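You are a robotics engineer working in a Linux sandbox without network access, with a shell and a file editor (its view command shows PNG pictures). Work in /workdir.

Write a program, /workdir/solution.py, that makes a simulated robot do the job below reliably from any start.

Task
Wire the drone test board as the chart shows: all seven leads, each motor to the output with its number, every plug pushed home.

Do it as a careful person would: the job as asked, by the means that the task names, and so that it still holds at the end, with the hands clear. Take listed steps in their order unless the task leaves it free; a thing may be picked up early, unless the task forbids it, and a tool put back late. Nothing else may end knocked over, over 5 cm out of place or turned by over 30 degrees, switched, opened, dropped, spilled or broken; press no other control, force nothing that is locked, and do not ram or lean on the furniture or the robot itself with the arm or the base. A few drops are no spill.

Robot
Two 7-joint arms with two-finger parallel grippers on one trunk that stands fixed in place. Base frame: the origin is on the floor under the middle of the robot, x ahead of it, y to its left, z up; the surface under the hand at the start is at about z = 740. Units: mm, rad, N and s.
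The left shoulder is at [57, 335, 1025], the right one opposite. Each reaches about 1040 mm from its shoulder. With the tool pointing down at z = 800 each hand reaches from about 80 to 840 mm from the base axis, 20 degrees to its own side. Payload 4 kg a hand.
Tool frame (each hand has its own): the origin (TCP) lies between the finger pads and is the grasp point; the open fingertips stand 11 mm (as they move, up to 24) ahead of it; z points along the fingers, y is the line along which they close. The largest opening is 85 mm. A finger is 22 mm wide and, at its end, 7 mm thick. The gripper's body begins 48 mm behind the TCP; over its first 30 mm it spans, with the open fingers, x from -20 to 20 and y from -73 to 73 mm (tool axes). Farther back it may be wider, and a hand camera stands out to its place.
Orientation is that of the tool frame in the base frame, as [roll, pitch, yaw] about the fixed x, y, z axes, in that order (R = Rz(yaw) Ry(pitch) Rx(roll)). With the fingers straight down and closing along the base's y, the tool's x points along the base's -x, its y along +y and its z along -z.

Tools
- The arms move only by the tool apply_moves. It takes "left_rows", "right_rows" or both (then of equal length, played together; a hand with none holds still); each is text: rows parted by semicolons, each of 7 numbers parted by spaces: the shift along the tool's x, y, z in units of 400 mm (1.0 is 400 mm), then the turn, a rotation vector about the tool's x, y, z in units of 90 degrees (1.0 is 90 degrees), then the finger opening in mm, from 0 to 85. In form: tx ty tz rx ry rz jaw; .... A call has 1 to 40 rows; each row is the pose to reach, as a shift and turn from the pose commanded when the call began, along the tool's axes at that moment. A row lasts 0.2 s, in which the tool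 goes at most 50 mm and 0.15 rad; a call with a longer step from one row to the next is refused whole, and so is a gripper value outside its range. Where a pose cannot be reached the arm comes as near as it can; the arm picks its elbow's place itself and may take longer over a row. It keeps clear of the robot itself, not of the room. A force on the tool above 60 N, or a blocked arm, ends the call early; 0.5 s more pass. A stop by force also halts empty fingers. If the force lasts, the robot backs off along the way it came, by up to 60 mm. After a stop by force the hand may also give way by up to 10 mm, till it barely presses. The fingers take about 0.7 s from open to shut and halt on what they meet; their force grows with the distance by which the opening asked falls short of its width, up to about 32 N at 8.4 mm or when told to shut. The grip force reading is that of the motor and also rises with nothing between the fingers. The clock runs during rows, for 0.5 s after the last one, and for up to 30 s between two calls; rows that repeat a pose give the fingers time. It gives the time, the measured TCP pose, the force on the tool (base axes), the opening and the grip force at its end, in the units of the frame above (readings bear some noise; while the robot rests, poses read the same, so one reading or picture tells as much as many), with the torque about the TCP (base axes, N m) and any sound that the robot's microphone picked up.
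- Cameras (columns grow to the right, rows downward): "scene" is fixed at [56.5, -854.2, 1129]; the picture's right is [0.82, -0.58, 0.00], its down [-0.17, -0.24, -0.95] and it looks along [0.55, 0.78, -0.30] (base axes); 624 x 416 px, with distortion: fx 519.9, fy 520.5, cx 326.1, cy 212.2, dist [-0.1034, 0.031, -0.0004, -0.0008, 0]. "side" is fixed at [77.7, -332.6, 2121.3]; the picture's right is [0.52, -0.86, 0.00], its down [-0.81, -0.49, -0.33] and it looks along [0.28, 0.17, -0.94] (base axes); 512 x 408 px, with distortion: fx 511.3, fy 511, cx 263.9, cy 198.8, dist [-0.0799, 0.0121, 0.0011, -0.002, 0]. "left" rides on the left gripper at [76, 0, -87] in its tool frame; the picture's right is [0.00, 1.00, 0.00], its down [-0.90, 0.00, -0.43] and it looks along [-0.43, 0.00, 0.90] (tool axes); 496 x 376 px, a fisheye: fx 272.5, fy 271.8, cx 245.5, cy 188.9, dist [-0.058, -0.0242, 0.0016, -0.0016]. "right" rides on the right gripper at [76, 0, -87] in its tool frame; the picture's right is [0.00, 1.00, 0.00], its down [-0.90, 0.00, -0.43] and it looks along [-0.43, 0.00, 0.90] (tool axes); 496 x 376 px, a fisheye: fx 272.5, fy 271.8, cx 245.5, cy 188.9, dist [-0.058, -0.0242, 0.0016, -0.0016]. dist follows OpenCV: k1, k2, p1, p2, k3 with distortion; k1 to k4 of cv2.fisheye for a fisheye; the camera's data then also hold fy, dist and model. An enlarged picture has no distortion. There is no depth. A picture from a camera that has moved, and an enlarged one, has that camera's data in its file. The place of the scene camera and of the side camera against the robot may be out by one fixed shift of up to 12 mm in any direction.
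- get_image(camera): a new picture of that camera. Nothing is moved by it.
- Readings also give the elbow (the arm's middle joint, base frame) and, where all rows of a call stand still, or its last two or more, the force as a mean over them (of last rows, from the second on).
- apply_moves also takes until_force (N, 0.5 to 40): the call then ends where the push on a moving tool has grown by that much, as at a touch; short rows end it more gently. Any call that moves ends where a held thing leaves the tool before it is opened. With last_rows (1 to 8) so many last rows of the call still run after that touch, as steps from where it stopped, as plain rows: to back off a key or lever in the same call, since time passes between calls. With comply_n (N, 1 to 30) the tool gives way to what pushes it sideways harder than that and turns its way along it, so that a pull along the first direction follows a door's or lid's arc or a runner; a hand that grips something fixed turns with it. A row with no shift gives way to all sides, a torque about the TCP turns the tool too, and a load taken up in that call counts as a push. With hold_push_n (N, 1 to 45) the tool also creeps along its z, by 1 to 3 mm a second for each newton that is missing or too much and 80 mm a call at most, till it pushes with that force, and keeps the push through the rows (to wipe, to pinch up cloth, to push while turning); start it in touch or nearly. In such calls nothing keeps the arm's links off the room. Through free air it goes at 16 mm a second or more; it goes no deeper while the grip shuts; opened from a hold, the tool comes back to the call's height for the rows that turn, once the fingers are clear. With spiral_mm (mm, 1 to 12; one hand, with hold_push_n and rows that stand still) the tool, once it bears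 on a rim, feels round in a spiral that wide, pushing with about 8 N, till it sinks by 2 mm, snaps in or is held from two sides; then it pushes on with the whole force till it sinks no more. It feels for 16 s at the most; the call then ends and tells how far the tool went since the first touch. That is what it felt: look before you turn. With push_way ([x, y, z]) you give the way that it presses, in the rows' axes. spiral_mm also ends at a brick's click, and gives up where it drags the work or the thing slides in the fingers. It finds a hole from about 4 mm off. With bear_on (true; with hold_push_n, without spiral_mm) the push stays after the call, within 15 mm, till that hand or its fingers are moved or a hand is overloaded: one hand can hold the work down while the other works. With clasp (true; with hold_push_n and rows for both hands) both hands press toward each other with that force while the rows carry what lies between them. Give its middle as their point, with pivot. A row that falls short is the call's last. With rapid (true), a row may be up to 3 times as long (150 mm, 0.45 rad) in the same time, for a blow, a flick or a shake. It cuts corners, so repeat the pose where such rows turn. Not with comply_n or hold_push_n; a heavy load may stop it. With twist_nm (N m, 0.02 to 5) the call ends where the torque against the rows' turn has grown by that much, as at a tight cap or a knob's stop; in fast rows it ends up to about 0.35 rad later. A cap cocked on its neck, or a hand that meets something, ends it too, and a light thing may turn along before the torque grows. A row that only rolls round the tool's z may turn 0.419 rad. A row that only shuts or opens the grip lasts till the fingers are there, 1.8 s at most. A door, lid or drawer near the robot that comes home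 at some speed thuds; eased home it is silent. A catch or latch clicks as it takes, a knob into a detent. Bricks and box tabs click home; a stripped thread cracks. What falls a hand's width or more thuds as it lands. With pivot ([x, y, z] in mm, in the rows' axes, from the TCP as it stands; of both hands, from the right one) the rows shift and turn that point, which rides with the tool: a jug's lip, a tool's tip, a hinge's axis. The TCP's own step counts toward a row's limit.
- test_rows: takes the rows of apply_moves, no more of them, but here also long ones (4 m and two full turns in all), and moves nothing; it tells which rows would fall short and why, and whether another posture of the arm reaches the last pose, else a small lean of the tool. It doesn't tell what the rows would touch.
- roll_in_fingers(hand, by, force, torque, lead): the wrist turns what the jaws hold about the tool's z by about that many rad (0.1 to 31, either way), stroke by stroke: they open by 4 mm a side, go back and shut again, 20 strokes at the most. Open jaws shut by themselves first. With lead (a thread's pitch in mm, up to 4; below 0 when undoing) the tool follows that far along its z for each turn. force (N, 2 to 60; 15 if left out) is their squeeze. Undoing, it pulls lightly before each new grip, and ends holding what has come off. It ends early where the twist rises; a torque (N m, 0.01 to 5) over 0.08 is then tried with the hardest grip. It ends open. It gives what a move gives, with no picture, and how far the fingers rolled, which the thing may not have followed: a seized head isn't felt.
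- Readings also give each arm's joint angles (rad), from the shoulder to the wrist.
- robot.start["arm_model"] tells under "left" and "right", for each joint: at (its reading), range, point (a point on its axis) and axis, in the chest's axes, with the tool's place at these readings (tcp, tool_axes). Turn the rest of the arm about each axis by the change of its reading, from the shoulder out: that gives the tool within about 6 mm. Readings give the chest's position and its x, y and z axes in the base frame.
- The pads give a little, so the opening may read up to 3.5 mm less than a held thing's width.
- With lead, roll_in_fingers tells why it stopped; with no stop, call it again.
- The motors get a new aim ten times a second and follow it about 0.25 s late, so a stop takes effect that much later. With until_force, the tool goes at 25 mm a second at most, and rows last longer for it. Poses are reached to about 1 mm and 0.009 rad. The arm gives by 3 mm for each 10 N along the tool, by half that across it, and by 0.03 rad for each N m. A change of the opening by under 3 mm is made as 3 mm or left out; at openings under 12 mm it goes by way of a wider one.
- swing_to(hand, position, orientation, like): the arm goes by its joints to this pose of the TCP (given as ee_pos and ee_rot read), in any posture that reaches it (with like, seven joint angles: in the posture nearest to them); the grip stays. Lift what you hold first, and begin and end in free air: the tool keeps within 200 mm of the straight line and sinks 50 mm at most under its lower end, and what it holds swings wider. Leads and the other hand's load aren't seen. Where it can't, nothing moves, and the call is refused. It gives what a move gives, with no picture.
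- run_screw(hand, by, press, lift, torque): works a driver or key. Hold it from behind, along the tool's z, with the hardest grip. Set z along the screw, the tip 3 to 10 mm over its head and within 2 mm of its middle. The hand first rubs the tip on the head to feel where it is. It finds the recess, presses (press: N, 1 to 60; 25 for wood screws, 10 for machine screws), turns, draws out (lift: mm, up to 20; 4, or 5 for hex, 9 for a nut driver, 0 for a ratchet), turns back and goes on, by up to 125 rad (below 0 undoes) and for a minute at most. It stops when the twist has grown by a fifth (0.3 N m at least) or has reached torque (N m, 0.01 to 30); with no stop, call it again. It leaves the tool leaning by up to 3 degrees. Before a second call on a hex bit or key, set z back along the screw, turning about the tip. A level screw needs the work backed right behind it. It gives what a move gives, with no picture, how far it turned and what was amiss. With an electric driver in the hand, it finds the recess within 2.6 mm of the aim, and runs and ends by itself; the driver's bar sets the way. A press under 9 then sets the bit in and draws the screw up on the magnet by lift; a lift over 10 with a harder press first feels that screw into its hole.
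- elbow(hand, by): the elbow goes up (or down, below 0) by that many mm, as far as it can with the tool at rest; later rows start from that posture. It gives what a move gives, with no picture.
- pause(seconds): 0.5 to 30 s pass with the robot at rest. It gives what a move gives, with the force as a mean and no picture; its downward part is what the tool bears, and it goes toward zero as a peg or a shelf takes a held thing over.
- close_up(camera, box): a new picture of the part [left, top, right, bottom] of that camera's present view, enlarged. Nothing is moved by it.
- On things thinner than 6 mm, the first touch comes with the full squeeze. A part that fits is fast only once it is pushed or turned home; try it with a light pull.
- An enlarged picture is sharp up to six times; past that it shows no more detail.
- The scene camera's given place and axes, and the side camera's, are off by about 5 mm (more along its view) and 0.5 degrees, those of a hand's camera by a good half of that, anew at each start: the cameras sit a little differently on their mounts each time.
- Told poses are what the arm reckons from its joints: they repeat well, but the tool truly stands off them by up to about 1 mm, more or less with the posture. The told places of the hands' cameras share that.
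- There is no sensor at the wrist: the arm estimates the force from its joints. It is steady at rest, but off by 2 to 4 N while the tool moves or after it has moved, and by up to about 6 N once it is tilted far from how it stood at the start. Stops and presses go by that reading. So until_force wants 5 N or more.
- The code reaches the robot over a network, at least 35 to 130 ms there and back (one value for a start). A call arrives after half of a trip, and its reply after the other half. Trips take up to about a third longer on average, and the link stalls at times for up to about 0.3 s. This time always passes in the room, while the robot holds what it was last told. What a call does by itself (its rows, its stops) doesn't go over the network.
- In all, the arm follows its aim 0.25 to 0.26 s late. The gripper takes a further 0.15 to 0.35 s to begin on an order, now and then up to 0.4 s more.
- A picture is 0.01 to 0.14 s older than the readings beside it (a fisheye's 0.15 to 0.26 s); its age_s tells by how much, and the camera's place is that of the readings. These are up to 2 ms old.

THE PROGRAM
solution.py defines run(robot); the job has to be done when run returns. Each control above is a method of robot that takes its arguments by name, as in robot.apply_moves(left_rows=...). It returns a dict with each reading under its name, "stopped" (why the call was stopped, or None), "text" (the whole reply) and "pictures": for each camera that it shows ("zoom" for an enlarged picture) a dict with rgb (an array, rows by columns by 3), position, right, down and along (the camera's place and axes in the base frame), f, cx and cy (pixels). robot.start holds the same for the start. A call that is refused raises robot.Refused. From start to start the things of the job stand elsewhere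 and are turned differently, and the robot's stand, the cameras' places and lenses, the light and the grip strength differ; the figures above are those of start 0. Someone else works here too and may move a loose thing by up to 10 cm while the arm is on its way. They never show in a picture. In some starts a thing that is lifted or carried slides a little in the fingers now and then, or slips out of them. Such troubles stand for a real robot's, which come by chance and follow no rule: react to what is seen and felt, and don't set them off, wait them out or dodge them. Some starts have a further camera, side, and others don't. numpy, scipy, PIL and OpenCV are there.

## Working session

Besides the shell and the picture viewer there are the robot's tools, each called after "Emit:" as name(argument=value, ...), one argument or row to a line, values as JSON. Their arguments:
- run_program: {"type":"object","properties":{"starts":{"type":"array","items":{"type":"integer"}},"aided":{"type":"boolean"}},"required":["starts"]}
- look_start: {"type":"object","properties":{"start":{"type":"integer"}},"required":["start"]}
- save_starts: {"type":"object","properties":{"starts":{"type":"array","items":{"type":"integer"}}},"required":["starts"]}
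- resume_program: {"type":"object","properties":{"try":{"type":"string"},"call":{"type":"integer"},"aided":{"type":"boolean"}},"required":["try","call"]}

Start 0 reads:
t: 0.0
left_ee_pos: [539.9, 319.2, 1004.4]
left_ee_rot: [-3.141, 0.0, -3.14]
left_force: [0.0, 0.0, 0.0]
left_wrist_torque: [0.0, 0.0, 0.0]
left_gripper_width: 85.1
left_finger_force: 0.2
left_joint angles: [-0.496, 0.593, -0.894, 1.405, 0.463, 1.36, 2.731]
left_elbow: [259.0, 447.0, 1376.0]
right_ee_pos: [436.1, -146.4, 1095.0]
right_ee_rot: [-3.141, 0.0, -3.142]
right_force: [0.0, 0.0, 0.0]
right_wrist_torque: [0.0, 0.0, 0.0]
right_gripper_width: 85.1
right_finger_force: 0.0
right_joint angles: [0.052, 0.302, -0.56, 1.393, 0.159, 1.494, 2.538]
right_elbow: [182.1, -329.9, 1428.1]
chest position: [-0.0, -0.1, 1024.8]
chest axes: [[1.0, 0.0004, 0.0], [-0.0004, 1.0, 0.0], [0.0, 0.0, 1.0]]
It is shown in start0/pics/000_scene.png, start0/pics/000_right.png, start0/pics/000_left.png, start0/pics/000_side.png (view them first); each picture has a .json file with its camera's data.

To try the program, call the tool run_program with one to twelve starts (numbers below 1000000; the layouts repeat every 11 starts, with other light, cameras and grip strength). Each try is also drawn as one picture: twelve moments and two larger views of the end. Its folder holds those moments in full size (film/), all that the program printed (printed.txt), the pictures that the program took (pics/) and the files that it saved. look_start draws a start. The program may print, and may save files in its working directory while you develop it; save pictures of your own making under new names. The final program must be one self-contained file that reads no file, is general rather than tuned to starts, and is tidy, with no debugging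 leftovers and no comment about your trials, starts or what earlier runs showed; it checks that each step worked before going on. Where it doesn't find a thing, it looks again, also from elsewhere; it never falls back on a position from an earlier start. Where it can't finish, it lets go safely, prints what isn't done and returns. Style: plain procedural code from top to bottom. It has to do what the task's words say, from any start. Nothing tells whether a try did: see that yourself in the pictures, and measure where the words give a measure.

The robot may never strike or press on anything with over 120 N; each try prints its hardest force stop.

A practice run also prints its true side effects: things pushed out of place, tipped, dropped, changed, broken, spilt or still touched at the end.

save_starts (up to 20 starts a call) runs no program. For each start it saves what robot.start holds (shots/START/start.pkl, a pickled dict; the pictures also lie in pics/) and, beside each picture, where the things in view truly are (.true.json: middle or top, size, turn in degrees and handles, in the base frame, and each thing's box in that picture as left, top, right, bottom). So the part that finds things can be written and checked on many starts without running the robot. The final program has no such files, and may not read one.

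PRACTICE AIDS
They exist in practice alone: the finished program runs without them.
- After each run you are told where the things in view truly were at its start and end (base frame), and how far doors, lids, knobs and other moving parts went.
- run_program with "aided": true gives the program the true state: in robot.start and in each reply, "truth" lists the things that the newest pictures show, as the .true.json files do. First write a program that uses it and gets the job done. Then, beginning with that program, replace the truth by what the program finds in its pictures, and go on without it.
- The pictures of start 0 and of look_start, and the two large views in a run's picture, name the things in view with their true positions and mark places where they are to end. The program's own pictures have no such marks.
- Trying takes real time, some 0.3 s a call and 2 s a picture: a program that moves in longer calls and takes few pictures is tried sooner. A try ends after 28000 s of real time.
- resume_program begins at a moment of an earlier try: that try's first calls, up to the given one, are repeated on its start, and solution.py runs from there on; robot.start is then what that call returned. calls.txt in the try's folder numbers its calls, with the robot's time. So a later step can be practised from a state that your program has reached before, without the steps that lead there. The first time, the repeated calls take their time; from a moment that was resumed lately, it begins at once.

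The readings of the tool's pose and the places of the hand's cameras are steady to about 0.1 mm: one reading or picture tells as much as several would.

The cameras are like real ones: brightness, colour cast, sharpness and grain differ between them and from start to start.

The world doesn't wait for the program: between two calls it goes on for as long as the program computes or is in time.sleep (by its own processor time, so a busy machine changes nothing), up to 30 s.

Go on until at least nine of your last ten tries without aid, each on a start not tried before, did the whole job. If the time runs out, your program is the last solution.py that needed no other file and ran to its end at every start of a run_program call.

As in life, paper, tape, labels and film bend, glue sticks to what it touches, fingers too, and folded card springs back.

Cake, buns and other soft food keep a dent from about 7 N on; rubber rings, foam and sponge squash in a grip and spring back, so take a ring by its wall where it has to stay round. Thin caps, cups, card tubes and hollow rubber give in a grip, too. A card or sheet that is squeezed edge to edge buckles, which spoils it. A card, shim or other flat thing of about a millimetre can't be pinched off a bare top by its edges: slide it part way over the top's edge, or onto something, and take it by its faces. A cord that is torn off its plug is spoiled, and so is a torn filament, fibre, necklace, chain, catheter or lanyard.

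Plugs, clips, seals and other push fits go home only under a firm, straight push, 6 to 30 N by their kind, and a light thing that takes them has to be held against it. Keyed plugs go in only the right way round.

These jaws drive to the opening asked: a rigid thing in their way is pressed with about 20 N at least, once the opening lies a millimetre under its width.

```bash
cd /workdir; ls -laR . | head -50; cat start0/pics/*.json; nproc; free -g; python3 -c "import cv2, numpy, scipy; print(cv2.__version__, numpy.__version__, scipy.__version__)"
```

```text
.:
total 16
drwxr-xr-x  4 agent agent 4096 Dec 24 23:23 .
drwxr-xr-x 22 root  root  4096 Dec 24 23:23 ..
drwxr-xr-x  2 agent agent 4096 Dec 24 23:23 pics
drwxr-xr-x  3 agent agent 4096 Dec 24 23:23 start0

./pics:
total 8
drwxr-xr-x 2 agent agent 4096 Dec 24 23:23 .
drwxr-xr-x 4 agent agent 4096 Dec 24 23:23 ..

./start0:
total 12
drwxr-xr-x 3 agent agent 4096 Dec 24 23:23 .
drwxr-xr-x 4 agent agent 4096 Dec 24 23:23 ..
drwxr-xr-x 2 agent agent 4096 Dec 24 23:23 pics

./start0/pics:
total 1292
drwxr-xr-x 2 agent agent   4096 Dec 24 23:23 .
drwxr-xr-x 3 agent agent   4096 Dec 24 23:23 ..
-rw-r--r-- 1 agent agent    270 Jan  1  1970 000_left.json
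-rw-r--r-- 1 agent agent 266613 Jan  1  1970 000_left.png
-rw-r--r-- 1 agent agent    268 Jan  1  1970 000_right.json
-rw-r--r-- 1 agent agent 306330 Jan  1  1970 000_right.png
-rw-r--r-- 1 agent agent    275 Jan  1  1970 000_scene.json
-rw-r--r-- 1 agent agent 373161 Jan  1  1970 000_scene.png
-rw-r--r-- 1 agent agent    273 Jan  1  1970 000_side.json
-rw-r--r-- 1 agent agent 339992 Jan  1  1970 000_side.png
{"position": [463.4, 319.4, 1091.1], "right": [-0.0028, 1.0, 0.0003], "down": [0.9022, 0.0024, 0.4313], "along": [0.4313, 0.0016, -0.9022], "f": 272.5, "cx": 245.5, "cy": 188.9, "fy": 271.8, "dist": [-0.058, -0.0242, 0.0016, -0.0016], "model": "fisheye", "age_s": 0.179}{"position": [359.3, -147.6, 1181.1], "right": [-0.0015, 1.0, -0.0007], "down": [0.9025, 0.0016, 0.4308], "along": [0.4308, 0.0, -0.9025], "f": 272.5, "cx": 245.5, "cy": 188.9, "fy": 271.8, "dist": [-0.058, -0.0242, 0.0016, -0.0016], "model": "fisheye", "age_s": 0.24}{"position": [56.5, -854.2, 1129.0], "right": [0.8176, -0.5757, 0.0], "down": [-0.1715, -0.2436, -0.9546], "along": [0.5496, 0.7805, -0.2979], "f": 519.9, "cx": 326.1, "cy": 212.2, "fy": 520.5, "dist": [-0.1034, 0.031, -0.0004, -0.0008, 0], "model": "radial", "age_s": 0.047}{"position": [77.7, -332.6, 2121.3], "right": [0.5161, -0.8565, 0.0], "down": [-0.8091, -0.4875, -0.3282], "along": [0.2811, 0.1694, -0.9446], "f": 511.3, "cx": 263.9, "cy": 198.8, "fy": 511.0, "dist": [-0.0799, 0.0121, 0.0011, -0.002, 0], "model": "radial", "age_s": 0.02}2
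               total        used        free      shared  buff/cache   available
Mem:               3           0           3           0           0           3
Swap:              0           0           0
4.12.0 2.3.5 1.16.1
```

View /workdir/start0/pics/000_scene.png

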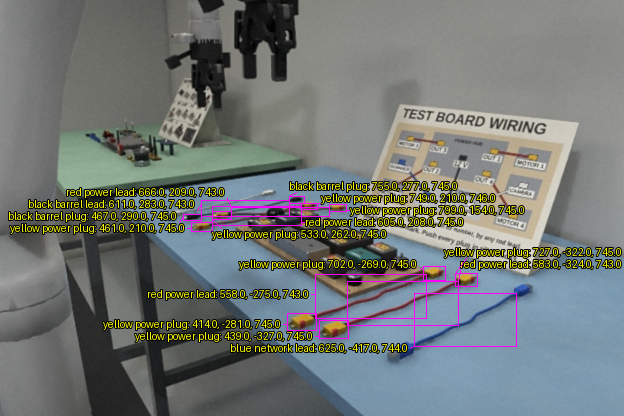

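View /workdir/start0/pics/000_right.png

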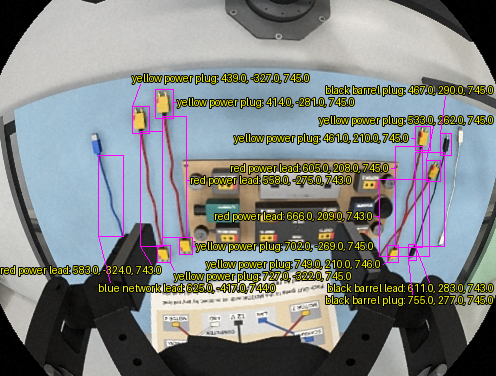

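View /workdir/start0/pics/000_left.png

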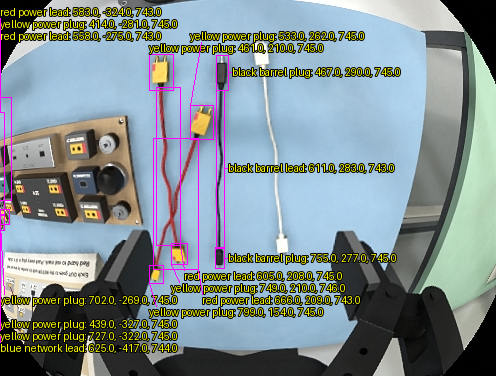

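View /workdir/start0/pics/000_side.png

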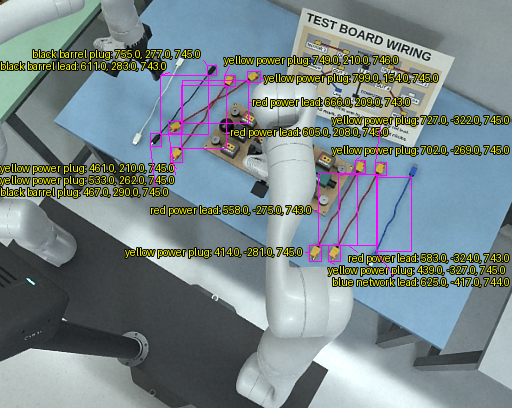

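Emit:
save_starts(
  starts=[0,1,2,3,4,5,6,7,8,9,10],
)

```text
shots/0: start.pkl, pics/000_scene.true.json, pics/000_right.true.json, pics/000_left.true.json, pics/000_side.true.json
shots/1: start.pkl, pics/000_scene.true.json, pics/000_right.true.json, pics/000_left.true.json, pics/000_side.true.json
shots/2: start.pkl, pics/000_scene.true.json, pics/000_right.true.json, pics/000_left.true.json, pics/000_side.true.json
shots/3: start.pkl, pics/000_scene.true.json, pics/000_right.true.json, pics/000_left.true.json, pics/000_side.true.json
shots/4: start.pkl, pics/000_scene.true.json, pics/000_right.true.json, pics/000_left.true.json, pics/000_side.true.json
shots/5: start.pkl, pics/000_scene.true.json, pics/000_right.true.json, pics/000_left.true.json, pics/000_side.true.json
shots/6: start.pkl, pics/000_scene.true.json, pics/000_right.true.json, pics/000_left.true.json, pics/000_side.true.json
shots/7: start.pkl, pics/000_scene.true.json, pics/000_right.true.json, pics/000_left.true.json, pics/000_side.true.json
shots/8: start.pkl, pics/000_scene.true.json, pics/000_right.true.json, pics/000_left.true.json, pics/000_side.true.json
shots/9: start.pkl, pics/000_scene.true.json, pics/000_right.true.json, pics/000_left.true.json, pics/000_side.true.json
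shots/10: start.pkl, pics/000_scene.true.json, pics/000_right.true.json, pics/000_left.true.json, pics/000_side.true.json
```

```bash
cd /workdir; ls shots/*/pics | head -40; for c in scene right left side; do python3 -c "
import json
d=json.load(open('shots/0/pics/000_$c.true.json'))
print(type(d))
for x in (d if isinstance(d,list) else d.items()): print(x)
"; done; python3 -c "
import pickle
d=pickle.load(open('shots/0/start.pkl','rb'))
for k,v in d.items():
    if k=='pictures':
        for c,p in v.items(): print(c,{a:(b if a!='rgb' else b.shape) for a,b in p.items()})
    else: print(k,repr(v))
"
```

```text
shots/0/pics:
000_left.json
000_left.png
000_left.true.json
000_right.json
000_right.png
000_right.true.json
000_scene.json
000_scene.png
000_scene.true.json
000_side.json
000_side.png
000_side.true.json

shots/1/pics:
000_left.json
000_left.png
000_left.true.json
000_right.json
000_right.png
000_right.true.json
000_scene.json
000_scene.png
000_scene.true.json
000_side.json
000_side.png
000_side.true.json

shots/10/pics:
000_left.json
000_left.png
000_left.true.json
000_right.json
000_right.png
000_right.true.json
000_scene.json
000_scene.png
000_scene.true.json
000_side.json
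000_side.png
<class 'dict'>
('time_s', 0.0)
('things', [{'name': 'red power lead', 'centre': [605.0, 208.0, 745.0], 'corners': [[482.0, 210.0, 745.0], [482.0, 210.0, 745.0], [728.0, 209.0, 747.0], [728.0, 209.0, 747.0]], 'top_z': 748.0, 'box': [212, 206, 301, 225]}, {'name': 'yellow power plug', 'centre': [461.0, 210.0, 745.0], 'size': [21.0, 11.0, 46.0], 'yaw': -92.0, 'tilt': 90, 'foot_top_z': [740.0, 751.0], 'box': [191, 222, 212, 231]}, {'name': 'yellow power plug', 'centre': [749.0, 210.0, 746.0], 'size': [21.0, 11.0, 46.0], 'yaw': -89.0, 'tilt': 87, 'foot_top_z': [740.0, 753.0], 'box': [301, 203, 317, 209]}, {'name': 'red power lead', 'centre': [558.0, -275.0, 743.0], 'corners': [[435.0, -280.0, 745.0], [435.0, -280.0, 745.0], [681.0, -270.0, 745.0], [681.0, -270.0, 745.0]], 'top_z': 746.0, 'box': [315, 274, 426, 318]}, {'name': 'yellow power plug', 'centre': [414.0, -281.0, 745.0], 'size': [21.0, 11.0, 46.0], 'yaw': -88.0, 'tilt': 90, 'foot_top_z': [740.0, 751.0], 'box': [287, 313, 316, 330]}, {'name': 'yellow power plug', 'centre': [702.0, -269.0, 745.0], 'size': [21.0, 11.0, 46.0], 'yaw': -88.0, 'tilt': 90, 'foot_top_z': [740.0, 751.0], 'box': [423, 266, 445, 280]}, {'name': 'red power lead', 'centre': [666.0, 209.0, 743.0], 'corners': [[552.0, 255.0, 745.0], [780.0, 161.0, 745.0], [780.0, 161.0, 745.0], [552.0, 255.0, 745.0]], 'top_z': 746.0, 'box': [231, 207, 329, 216]}, {'name': 'yellow power plug', 'centre': [533.0, 262.0, 745.0], 'size': [21.0, 11.0, 46.0], 'yaw': -111.0, 'tilt': 90, 'foot_top_z': [740.0, 751.0], 'box': [212, 211, 231, 219]}, {'name': 'yellow power plug', 'centre': [799.0, 154.0, 745.0], 'size': [21.0, 11.0, 46.0], 'yaw': -112.0, 'tilt': 90, 'foot_top_z': [740.0, 751.0], 'box': [329, 204, 346, 211]}, {'name': 'red power lead', 'centre': [583.0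, -324.0, 743.0], 'corners': [[460.0, -326.0, 745.0], [460.0, -326.0, 745.0], [706.0, -322.0, 745.0], [706.0, -322.0, 745.0]], 'top_z': 746.0, 'box': [347, 281, 458, 325]}, {'name': 'yellow power plug', 'centre': [439.0, -327.0, 745.0], 'size': [21.0, 11.0, 46.0], 'yaw': -89.0, 'tilt': 90, 'foot_top_z': [740.0, 751.0], 'box': [319, 320, 348, 338]}, {'name': 'yellow power plug', 'centre': [727.0, -322.0, 745.0], 'size': [21.0, 11.0, 46.0], 'yaw': -89.0, 'tilt': 90, 'foot_top_z': [740.0, 751.0], 'box': [455, 273, 477, 286]}, {'name': 'black barrel lead', 'centre': [611.0, 283.0, 743.0], 'corners': [[488.0, 289.0, 745.0], [734.0, 278.0, 745.0], [734.0, 278.0, 745.0], [488.0, 289.0, 745.0]], 'top_z': 746.0, 'box': [201, 200, 289, 216]}, {'name': 'black barrel plug', 'centre': [467.0, 290.0, 745.0], 'size': [13.0, 11.0, 46.0], 'yaw': -92.0, 'tilt': 90, 'foot_top_z': [740.0, 751.0], 'box': [183, 214, 201, 220]}, {'name': 'black barrel plug', 'centre': [755.0, 277.0, 745.0], 'size': [13.0, 11.0, 46.0], 'yaw': -92.0, 'tilt': 90, 'foot_top_z': [740.0, 751.0], 'box': [289, 196, 304, 203]}, {'name': 'blue network lead', 'centre': [625.0, -417.0, 744.0], 'corners': [[500.0, -424.0, 746.0], [500.0, -424.0, 746.0], [749.0, -410.0, 746.0], [749.0, -410.0, 746.0]], 'top_z': 746.0, 'box': [414, 293, 516, 346]}])
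<class 'dict'>
('time_s', 0.0)
('things', [{'name': 'red power lead', 'centre': [605.0, 208.0, 745.0], 'corners': [[482.0, 210.0, 745.0], [482.0, 210.0, 745.0], [728.0, 209.0, 747.0], [728.0, 209.0, 747.0]], 'top_z': 748.0, 'box': [395, 146, 422, 247]}, {'name': 'yellow power plug', 'centre': [461.0, 210.0, 745.0], 'size': [21.0, 11.0, 46.0], 'yaw': -92.0, 'tilt': 90, 'foot_top_z': [740.0, 751.0], 'box': [415, 126, 430, 150]}, {'name': 'yellow power plug', 'centre': [749.0, 210.0, 746.0], 'size': [21.0, 11.0, 46.0], 'yaw': -89.0, 'tilt': 87, 'foot_top_z': [740.0, 753.0], 'box': [387, 245, 398, 262]}, {'name': 'red power lead', 'centre': [558.0, -275.0, 743.0], 'corners': [[435.0, -280.0, 745.0], [435.0, -280.0, 745.0], [681.0, -270.0, 745.0], [681.0, -270.0, 745.0]], 'top_z': 746.0, 'box': [162, 116, 186, 237]}, {'name': 'yellow power plug', 'centre': [414.0, -281.0, 745.0], 'size': [21.0, 11.0, 46.0], 'yaw': -88.0, 'tilt': 90, 'foot_top_z': [740.0, 751.0], 'box': [155, 89, 173, 118]}, {'name': 'yellow power plug', 'centre': [702.0, -269.0, 745.0], 'size': [21.0, 11.0, 46.0], 'yaw': -88.0, 'tilt': 90, 'foot_top_z': [740.0, 751.0], 'box': [179, 237, 192, 254]}, {'name': 'red power lead', 'centre': [666.0, 209.0, 743.0], 'corners': [[552.0, 255.0, 745.0], [780.0, 161.0, 745.0], [780.0, 161.0, 745.0], [552.0, 255.0, 745.0]], 'top_z': 746.0, 'box': [379, 179, 429, 256]}, {'name': 'yellow power plug', 'centre': [533.0, 262.0, 745.0], 'size': [21.0, 11.0, 46.0], 'yaw': -111.0, 'tilt': 90, 'foot_top_z': [740.0, 751.0], 'box': [426, 160, 440, 181]}, {'name': 'yellow power plug', 'centre': [799.0, 154.0, 745.0], 'size': [21.0, 11.0, 46.0], 'yaw': -112.0, 'tilt': 90, 'foot_top_z': [740.0, 751.0]}, {'name': 'red power lead', 'centre': [583.0, -324.0, 743.0], 'corners': [[460.0, -326.0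, 745.0], [460.0, -326.0, 745.0], [706.0, -322.0, 745.0], [706.0, -322.0, 745.0]], 'top_z': 746.0, 'box': [140, 131, 162, 246]}, {'name': 'yellow power plug', 'centre': [439.0, -327.0, 745.0], 'size': [21.0, 11.0, 46.0], 'yaw': -89.0, 'tilt': 90, 'foot_top_z': [740.0, 751.0], 'box': [132, 106, 149, 133]}, {'name': 'yellow power plug', 'centre': [727.0, -322.0, 745.0], 'size': [21.0, 11.0, 46.0], 'yaw': -89.0, 'tilt': 90, 'foot_top_z': [740.0, 751.0], 'box': [157, 245, 170, 262]}, {'name': 'black barrel lead', 'centre': [611.0, 283.0, 743.0], 'corners': [[488.0, 289.0, 745.0], [734.0, 278.0, 745.0], [734.0, 278.0, 745.0], [488.0, 289.0, 745.0]], 'top_z': 746.0, 'box': [415, 152, 444, 246]}, {'name': 'black barrel plug', 'centre': [467.0, 290.0, 745.0], 'size': [13.0, 11.0, 46.0], 'yaw': -92.0, 'tilt': 90, 'foot_top_z': [740.0, 751.0], 'box': [440, 133, 451, 155]}, {'name': 'black barrel plug', 'centre': [755.0, 277.0, 745.0], 'size': [13.0, 11.0, 46.0], 'yaw': -92.0, 'tilt': 90, 'foot_top_z': [740.0, 751.0], 'box': [408, 244, 416, 260]}, {'name': 'blue network lead', 'centre': [625.0, -417.0, 744.0], 'corners': [[500.0, -424.0, 746.0], [500.0, -424.0, 746.0], [749.0, -410.0, 746.0], [749.0, -410.0, 746.0]], 'top_z': 746.0, 'box': [98, 155, 123, 236]}])
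<class 'dict'>
('time_s', 0.0)
('things', [{'name': 'red power lead', 'centre': [605.0, 208.0, 745.0], 'corners': [[482.0, 210.0, 745.0], [482.0, 210.0, 745.0], [728.0, 209.0, 747.0], [728.0, 209.0, 747.0]], 'top_z': 748.0, 'box': [156, 87, 180, 245]}, {'name': 'yellow power plug', 'centre': [461.0, 210.0, 745.0], 'size': [21.0, 11.0, 46.0], 'yaw': -92.0, 'tilt': 90, 'foot_top_z': [740.0, 751.0], 'box': [149, 54, 173, 90]}, {'name': 'yellow power plug', 'centre': [749.0, 210.0, 746.0], 'size': [21.0, 11.0, 46.0], 'yaw': -89.0, 'tilt': 87, 'foot_top_z': [740.0, 753.0], 'box': [171, 243, 187, 264]}, {'name': 'red power lead', 'centre': [558.0, -275.0, 743.0], 'corners': [[435.0, -280.0, 745.0], [435.0, -280.0, 745.0], [681.0, -270.0, 745.0], [681.0, -270.0, 745.0]], 'top_z': 746.0, 'box': [-24, 97, 11, 200]}, {'name': 'yellow power plug', 'centre': [414.0, -281.0, 745.0], 'size': [21.0, 11.0, 46.0], 'yaw': -88.0, 'tilt': 90, 'foot_top_z': [740.0, 751.0], 'box': [-20, 89, -8, 117]}, {'name': 'yellow power plug', 'centre': [702.0, -269.0, 745.0], 'size': [21.0, 11.0, 46.0], 'yaw': -88.0, 'tilt': 90, 'foot_top_z': [740.0, 751.0], 'box': [0, 209, 9, 224]}, {'name': 'red power lead', 'centre': [666.0, 209.0, 743.0], 'corners': [[552.0, 255.0, 745.0], [780.0, 161.0, 745.0], [780.0, 161.0, 745.0], [552.0, 255.0, 745.0]], 'top_z': 746.0, 'box': [153, 138, 198, 269]}, {'name': 'yellow power plug', 'centre': [533.0, 262.0, 745.0], 'size': [21.0, 11.0, 46.0], 'yaw': -111.0, 'tilt': 90, 'foot_top_z': [740.0, 751.0], 'box': [190, 105, 213, 139]}, {'name': 'yellow power plug', 'centre': [799.0, 154.0, 745.0], 'size': [21.0, 11.0, 46.0], 'yaw': -112.0, 'tilt': 90, 'foot_top_z': [740.0, 751.0], 'box': [149, 265, 163, 283]}, {'name': 'red power lead', 'centre': [583.0, -324.0, 743.0], 'corners':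 [[460.0, -326.0, 745.0], [460.0, -326.0, 745.0], [706.0, -322.0, 745.0], [706.0, -322.0, 745.0]], 'top_z': 746.0, 'box': [-26, 112, 4, 215]}, {'name': 'yellow power plug', 'centre': [439.0, -327.0, 745.0], 'size': [21.0, 11.0, 46.0], 'yaw': -89.0, 'tilt': 90, 'foot_top_z': [740.0, 751.0], 'box': [-22, 109, -16, 128]}, {'name': 'yellow power plug', 'centre': [727.0, -322.0, 745.0], 'size': [21.0, 11.0, 46.0], 'yaw': -89.0, 'tilt': 90, 'foot_top_z': [740.0, 751.0], 'box': [-5, 214, 4, 230]}, {'name': 'black barrel lead', 'centre': [611.0, 283.0, 743.0], 'corners': [[488.0, 289.0, 745.0], [734.0, 278.0, 745.0], [734.0, 278.0, 745.0], [488.0, 289.0, 745.0]], 'top_z': 746.0, 'box': [216, 90, 224, 248]}, {'name': 'black barrel plug', 'centre': [467.0, 290.0, 745.0], 'size': [13.0, 11.0, 46.0], 'yaw': -92.0, 'tilt': 90, 'foot_top_z': [740.0, 751.0], 'box': [216, 55, 228, 90]}, {'name': 'black barrel plug', 'centre': [755.0, 277.0, 745.0], 'size': [13.0, 11.0, 46.0], 'yaw': -92.0, 'tilt': 90, 'foot_top_z': [740.0, 751.0], 'box': [215, 247, 224, 268]}, {'name': 'blue network lead', 'centre': [625.0, -417.0, 744.0], 'corners': [[500.0, -424.0, 746.0], [500.0, -424.0, 746.0], [749.0, -410.0, 746.0], [749.0, -410.0, 746.0]], 'top_z': 746.0, 'box': [-26, 151, -9, 226]}])
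<class 'dict'>
('time_s', 0.0)
('things', [{'name': 'red power lead', 'centre': [605.0, 208.0, 745.0], 'corners': [[482.0, 210.0, 745.0], [482.0, 210.0, 745.0], [728.0, 209.0, 747.0], [728.0, 209.0, 747.0]], 'top_z': 748.0, 'box': [181, 85, 226, 148]}, {'name': 'yellow power plug', 'centre': [461.0, 210.0, 745.0], 'size': [21.0, 11.0, 46.0], 'yaw': -92.0, 'tilt': 90, 'foot_top_z': [740.0, 751.0], 'box': [170, 147, 182, 162]}, {'name': 'yellow power plug', 'centre': [749.0, 210.0, 746.0], 'size': [21.0, 11.0, 46.0], 'yaw': -89.0, 'tilt': 87, 'foot_top_z': [740.0, 753.0], 'box': [224, 75, 235, 86]}, {'name': 'red power lead', 'centre': [558.0, -275.0, 743.0], 'corners': [[435.0, -280.0, 745.0], [435.0, -280.0, 745.0], [681.0, -270.0, 745.0], [681.0, -270.0, 745.0]], 'top_z': 746.0, 'box': [318, 173, 357, 245]}, {'name': 'yellow power plug', 'centre': [414.0, -281.0, 745.0], 'size': [21.0, 11.0, 46.0], 'yaw': -88.0, 'tilt': 90, 'foot_top_z': [740.0, 751.0], 'box': [309, 245, 321, 261]}, {'name': 'yellow power plug', 'centre': [702.0, -269.0, 745.0], 'size': [21.0, 11.0, 46.0], 'yaw': -88.0, 'tilt': 90, 'foot_top_z': [740.0, 751.0], 'box': [355, 160, 365, 173]}, {'name': 'red power lead', 'centre': [666.0, 209.0, 743.0], 'corners': [[552.0, 255.0, 745.0], [780.0, 161.0, 745.0], [780.0, 161.0, 745.0], [552.0, 255.0, 745.0]], 'top_z': 746.0, 'box': [182, 80, 248, 123]}, {'name': 'yellow power plug', 'centre': [533.0, 262.0, 745.0], 'size': [21.0, 11.0, 46.0], 'yaw': -111.0, 'tilt': 90, 'foot_top_z': [740.0, 751.0], 'box': [168, 121, 182, 133]}, {'name': 'yellow power plug', 'centre': [799.0, 154.0, 745.0], 'size': [21.0, 11.0, 46.0], 'yaw': -112.0, 'tilt': 90, 'foot_top_z': [740.0, 751.0], 'box': [247, 71, 260, 82]}, {'name': 'red power lead', 'centre': [583.0, -324.0, 743.0],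 'corners': [[460.0, -326.0, 745.0], [460.0, -326.0, 745.0], [706.0, -322.0, 745.0], [706.0, -322.0, 745.0]], 'top_z': 746.0, 'box': [338, 174, 377, 245]}, {'name': 'yellow power plug', 'centre': [439.0, -327.0, 745.0], 'size': [21.0, 11.0, 46.0], 'yaw': -89.0, 'tilt': 90, 'foot_top_z': [740.0, 751.0], 'box': [328, 245, 340, 261]}, {'name': 'yellow power plug', 'centre': [727.0, -322.0, 745.0], 'size': [21.0, 11.0, 46.0], 'yaw': -89.0, 'tilt': 90, 'foot_top_z': [740.0, 751.0], 'box': [375, 162, 386, 175]}, {'name': 'black barrel lead', 'centre': [611.0, 283.0, 743.0], 'corners': [[488.0, 289.0, 745.0], [734.0, 278.0, 745.0], [734.0, 278.0, 745.0], [488.0, 289.0, 745.0]], 'top_z': 746.0, 'box': [160, 75, 208, 134]}, {'name': 'black barrel plug', 'centre': [467.0, 290.0, 745.0], 'size': [13.0, 11.0, 46.0], 'yaw': -92.0, 'tilt': 90, 'foot_top_z': [740.0, 751.0], 'box': [150, 133, 161, 146]}, {'name': 'black barrel plug', 'centre': [755.0, 277.0, 745.0], 'size': [13.0, 11.0, 46.0], 'yaw': -92.0, 'tilt': 90, 'foot_top_z': [740.0, 751.0], 'box': [207, 65, 216, 75]}, {'name': 'blue network lead', 'centre': [625.0, -417.0, 744.0], 'corners': [[500.0, -424.0, 746.0], [500.0, -424.0, 746.0], [749.0, -410.0, 746.0], [749.0, -410.0, 746.0]], 'top_z': 746.0, 'box': [376, 177, 411, 251]}])
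stopped None
text 't: 0.0\nleft_ee_pos: [539.9, 319.2, 1004.4]\nleft_ee_rot: [-3.141, 0.0, -3.14]\nleft_force: [0.0, 0.0, 0.0]\nleft_wrist_torque: [0.0, 0.0, 0.0]\nleft_gripper_width: 85.1\nleft_finger_force: 0.2\nleft_joint angles: [-0.496, 0.593, -0.894, 1.405, 0.463, 1.36, 2.731]\nleft_elbow: [259.0, 447.0, 1376.0]\nright_ee_pos: [436.1, -146.4, 1095.0]\nright_ee_rot: [-3.141, 0.0, -3.142]\nright_force: [0.0, 0.0, 0.0]\nright_wrist_torque: [0.0, 0.0, 0.0]\nright_gripper_width: 85.1\nright_finger_force: 0.0\nright_joint angles: [0.052, 0.302, -0.56, 1.393, 0.159, 1.494, 2.538]\nright_elbow: [182.1, -329.9, 1428.1]\nchest position: [-0.0, -0.1, 1024.8]\nchest axes: [[1.0, 0.0004, 0.0], [-0.0004, 1.0, 0.0], [0.0, 0.0, 1.0]]'
t 0.0
left_ee_pos [539.9, 319.2, 1004.4]
left_ee_rot [-3.141, 0.0, -3.14]
left_force [0.0, 0.0, 0.0]
left_wrist_torque [0.0, 0.0, 0.0]
left_gripper_width 85.1
left_finger_force 0.2
left_joint angles [-0.496, 0.593, -0.894, 1.405, 0.463, 1.36, 2.731]
left_elbow [259.0, 447.0, 1376.0]
right_ee_pos [436.1, -146.4, 1095.0]
right_ee_rot [-3.141, 0.0, -3.142]
right_force [0.0, 0.0, 0.0]
right_wrist_torque [0.0, 0.0, 0.0]
right_gripper_width 85.1
right_finger_force 0.0
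right_joint angles [0.052, 0.302, -0.56, 1.393, 0.159, 1.494, 2.538]
right_elbow [182.1, -329.9, 1428.1]
chest position [-0.0, -0.1, 1024.8]
chest axes [[1.0, 0.0004, 0.0], [-0.0004, 1.0, 0.0], [0.0, 0.0, 1.0]]
scene {'position': array([  56.5, -854.2, 1129. ]), 'right': array([ 0.8176, -0.5757,  0.    ]), 'down': array([-0.1715, -0.2436, -0.9546]), 'along': array([ 0.5496,  0.7805, -0.2979]), 'f': 519.9, 'cx': 326.1, 'cy': 212.2, 'fy': 520.5, 'dist': array([-0.1034,  0.031 , -0.0004, -0.0008,  0.    ]), 'model': 'radial', 'age_s': 0.047, 'rgb': (416, 624, 3)}
right {'position': array([ 359.3, -147.6, 1181.1]), 'right': array([-1.5e-03,  1.0e+00, -7.0e-04]), 'down': array([0.9025, 0.0016, 0.4308]), 'along': array([ 0.4308,  0.    , -0.9025]), 'f': 272.5, 'cx': 245.5, 'cy': 188.9, 'fy': 271.8, 'dist': array([-0.058 , -0.0242,  0.0016, -0.0016]), 'model': 'fisheye', 'age_s': 0.24, 'rgb': (376, 496, 3)}
left {'position': array([ 463.4,  319.4, 1091.1]), 'right': array([-2.8e-03,  1.0e+00,  3.0e-04]), 'down': array([0.9022, 0.0024, 0.4313]), 'along': array([ 0.4313,  0.0016, -0.9022]), 'f': 272.5, 'cx': 245.5, 'cy': 188.9, 'fy': 271.8, 'dist': array([-0.058 , -0.0242,  0.0016, -0.0016]), 'model': 'fisheye', 'age_s': 0.179, 'rgb': (376, 496, 3)}
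side {'position': array([  77.7, -332.6, 2121.3]), 'right': array([ 0.5161, -0.8565,  0.    ]), 'down': array([-0.8091, -0.4875, -0.3282]), 'along': array([ 0.2811,  0.1694, -0.9446]), 'f': 511.3, 'cx': 263.9, 'cy': 198.8, 'fy': 511.0, 'dist': array([-0.0799,  0.0121,  0.0011, -0.002 ,  0.    ]), 'model': 'radial', 'age_s': 0.02, 'rgb': (408, 512, 3)}
arm_model {'left': {'at': [-0.49602, 0.59306, -0.89378, 1.40482, 0.46251, 1.36031, 2.73161], 'range': [[-3.05433, 3.05433], [-2.19911, 2.19911], [-3.05433, 3.05433], [0.03491, 2.53073], [-3.05433, 3.05433], [-2.04204, 2.04204], [-3.05433, 3.05433]], 'point': [[60.0, 330.0, -128.4], [57.4, 334.7, 0.0], [157.8, 396.3, 174.5], [259.5, 446.8, 351.7], [444.9, 360.3, 311.0], [539.9, 319.0, 289.0], [540.0, 319.0, 121.5]], 'axis': [[0.0, 0.0, -1.0], [-0.4759, 0.8795, 0.0], [0.4916, 0.266, 0.8292], [0.2704, 0.8585, -0.4357], [0.8976, -0.3884, -0.2084], [0.3973, 0.9177, 0.0008], [0.0008, 0.0005, -1.0]], 'slides': [False, False, False, False, False, False, False], 'tcp': [540.1, 319.0, -20.5], 'tool_axes': [[-1.0, -0.0015, -0.0008], [-0.0015, 1.0, 0.0005], [0.0008, 0.0005, -1.0]]}, 'right': {'at': [0.05184, 0.30124, -0.56095, 1.3919, 0.1597, 1.4933, 2.53701], 'range': [[-3.05433, 3.05433], [-2.19911, 2.19911], [-3.05433, 3.05433], [0.03491, 2.53073], [-3.05433, 3.05433], [-2.04204, 2.04204], [-3.05433, 3.05433]], 'point': [[60.0, -330.0, -128.4], [60.3, -335.4, 0.0], [122.9, -338.5, 200.9], [181.8, -330.0, 402.8], [349.2, -206.7, 387.7], [436.0, -146.5, 379.5], [436.0, -146.4, 212.1]], 'axis': [[0.0, 0.0, 1.0], [-0.0518, 0.9987, 0.0], [-0.2963, -0.0154, -0.955], [-0.5513, 0.8193, 0.1579], [-0.8202, -0.5668, 0.0773], [-0.5686, 0.8226, -0.0007], [-0.0004, 0.0005, 1.0]], 'slides': [False, False, False, False, False, False, False], 'tcp':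 [436.0, -146.5, 70.0], 'tool_axes': [[-1.0, -0.0001, -0.0004], [-0.0001, 1.0, -0.0005], [0.0004, -0.0005, -1.0]]}}
```

```bash
cd /workdir; mkdir -p v; python3 -c "
import pickle, cv2, numpy as np
for cam in ['scene','right','left','side']:
    ims=[]
    for s in range(11):
        d=pickle.load(open(f'shots/{s}/start.pkl','rb'))
        if cam in d['pictures']:
            im=d['pictures'][cam]['rgb'][:,:,::-1].copy()
            cv2.putText(im,str(s),(5,20),0,0.7,(0,0,255),2)
            ims.append(im)
        if cam=='scene': print(s,d['left_ee_pos'],d['left_ee_rot'],d['right_ee_pos'],d['right_ee_rot'],d['chest position'],list(d['pictures']), [p['rgb'].shape for p in d['pictures'].values()], d['pictures']['scene']['position'],d['pictures']['right']['f'])
    H=max(i.shape[0] for i in ims);W=max(i.shape[1] for i in ims)
    out=np.zeros((H*4,W*3,3),np.uint8)
    for i,im in enumerate(ims): out[(i//3)*H:(i//3)*H+im.shape[0],(i%3)*W:(i%3)*W+im.shape[1]]=im
    cv2.imwrite(f'v/all_{cam}.png',out)
"
```

```text
0 [539.9, 319.2, 1004.4] [-3.141, 0.0, -3.14] [436.1, -146.4, 1095.0] [-3.141, 0.0, -3.142] [-0.0, -0.1, 1024.8] ['scene', 'right', 'left', 'side'] [(416, 624, 3), (376, 496, 3), (376, 496, 3), (408, 512, 3)] [  56.5 -854.2 1129. ] 272.5
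1 [473.0, 266.9, 1077.6] [3.141, 0.002, 3.14] [447.7, -103.6, 1079.6] [-3.141, 0.0, -3.14] [0.0, -0.1, 1024.9] ['scene', 'right', 'left', 'side'] [(416, 624, 3), (376, 496, 3), (376, 496, 3), (408, 512, 3)] [ 105.3  788.3 1293.3] 272.5
2 [473.9, 266.2, 1071.9] [-3.141, 0.0, 3.141] [450.3, -92.4, 1056.2] [3.142, 0.0, -3.142] [0.0, 0.0, 1024.7] ['scene', 'right', 'left', 'side'] [(416, 624, 3), (376, 496, 3), (376, 496, 3), (408, 512, 3)] [ 257.9 -825.1 1280.8] 272.5
3 [504.9, 201.0, 1052.6] [-3.141, 0.0, 3.141] [421.4, -184.7, 1075.3] [3.14, 0.002, -3.141] [-0.1, -0.1, 1024.7] ['scene', 'right', 'left', 'side'] [(416, 624, 3), (376, 496, 3), (376, 496, 3), (408, 512, 3)] [ -46.8 -758.7 1165.1] 272.5
4 [465.0, 281.5, 1018.3] [3.142, 0.0, -3.142] [517.5, -167.1, 1019.6] [3.141, 0.0, -3.142] [0.0, 0.0, 1024.8] ['scene', 'right', 'left', 'side'] [(416, 624, 3), (376, 496, 3), (376, 496, 3), (408, 512, 3)] [ 379.1  906.2 1157.4] 272.5
5 [502.1, 208.8, 1016.9] [3.142, 0.002, -3.14] [448.9, -99.3, 1039.3] [3.142, 0.0, -3.14] [0.1, -0.0, 1025.0] ['scene', 'right', 'left', 'side'] [(416, 624, 3), (376, 496, 3), (376, 496, 3), (408, 512, 3)] [  72.3 -842.8 1100.7] 272.5
6 [465.9, 280.0, 1026.7] [-3.14, 0.002, 3.141] [433.0, -154.9, 1053.6] [-3.141, 0.002, -3.141] [0.0, -0.2, 1024.9] ['scene', 'right', 'left', 'side'] [(416, 624, 3), (376, 496, 3), (376, 496, 3), (408, 512, 3)] [  40.1 -850.3 1267.4] 272.5
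7 [482.8, 248.9, 1041.3] [3.142, -0.002, -3.14] [420.5, -185.3, 1082.8] [3.141, 0.002, -3.14] [0.1, -0.1, 1024.8] ['scene', 'right', 'left', 'side'] [(416, 624, 3), (376, 496, 3), (376, 496, 3), (408, 512, 3)] [ 313.5  861.7 1103. ] 272.5
8 [521.0, 294.7, 1010.3] [-3.14, 0.0, -3.14] [515.4, -169.5, 1006.9] [-3.141, 0.0, -3.14] [-0.0, -0.1, 1024.7] ['scene', 'right', 'left', 'side'] [(416, 624, 3), (376, 496, 3), (376, 496, 3), (408, 512, 3)] [ 313.1  888.4 1119.9] 272.5
9 [500.6, 213.6, 1039.0] [-3.142, 0.002, -3.14] [435.6, -147.5, 1074.7] [3.141, 0.002, -3.14] [-0.1, -0.1, 1024.9] ['scene', 'right', 'left', 'side'] [(416, 624, 3), (376, 496, 3), (376, 496, 3), (408, 512, 3)] [ 107.3  780.5 1204.1] 272.5
10 [490.0, 234.6, 998.2] [3.141, 0.0, -3.142] [446.1, -111.8, 1087.6] [-3.141, 0.0, 3.141] [0.1, -0.1, 1024.9] ['scene', 'right', 'left', 'side'] [(416, 624, 3), (376, 496, 3), (376, 496, 3), (408, 512, 3)] [ 194.  -828.2 1280.3] 272.5
```

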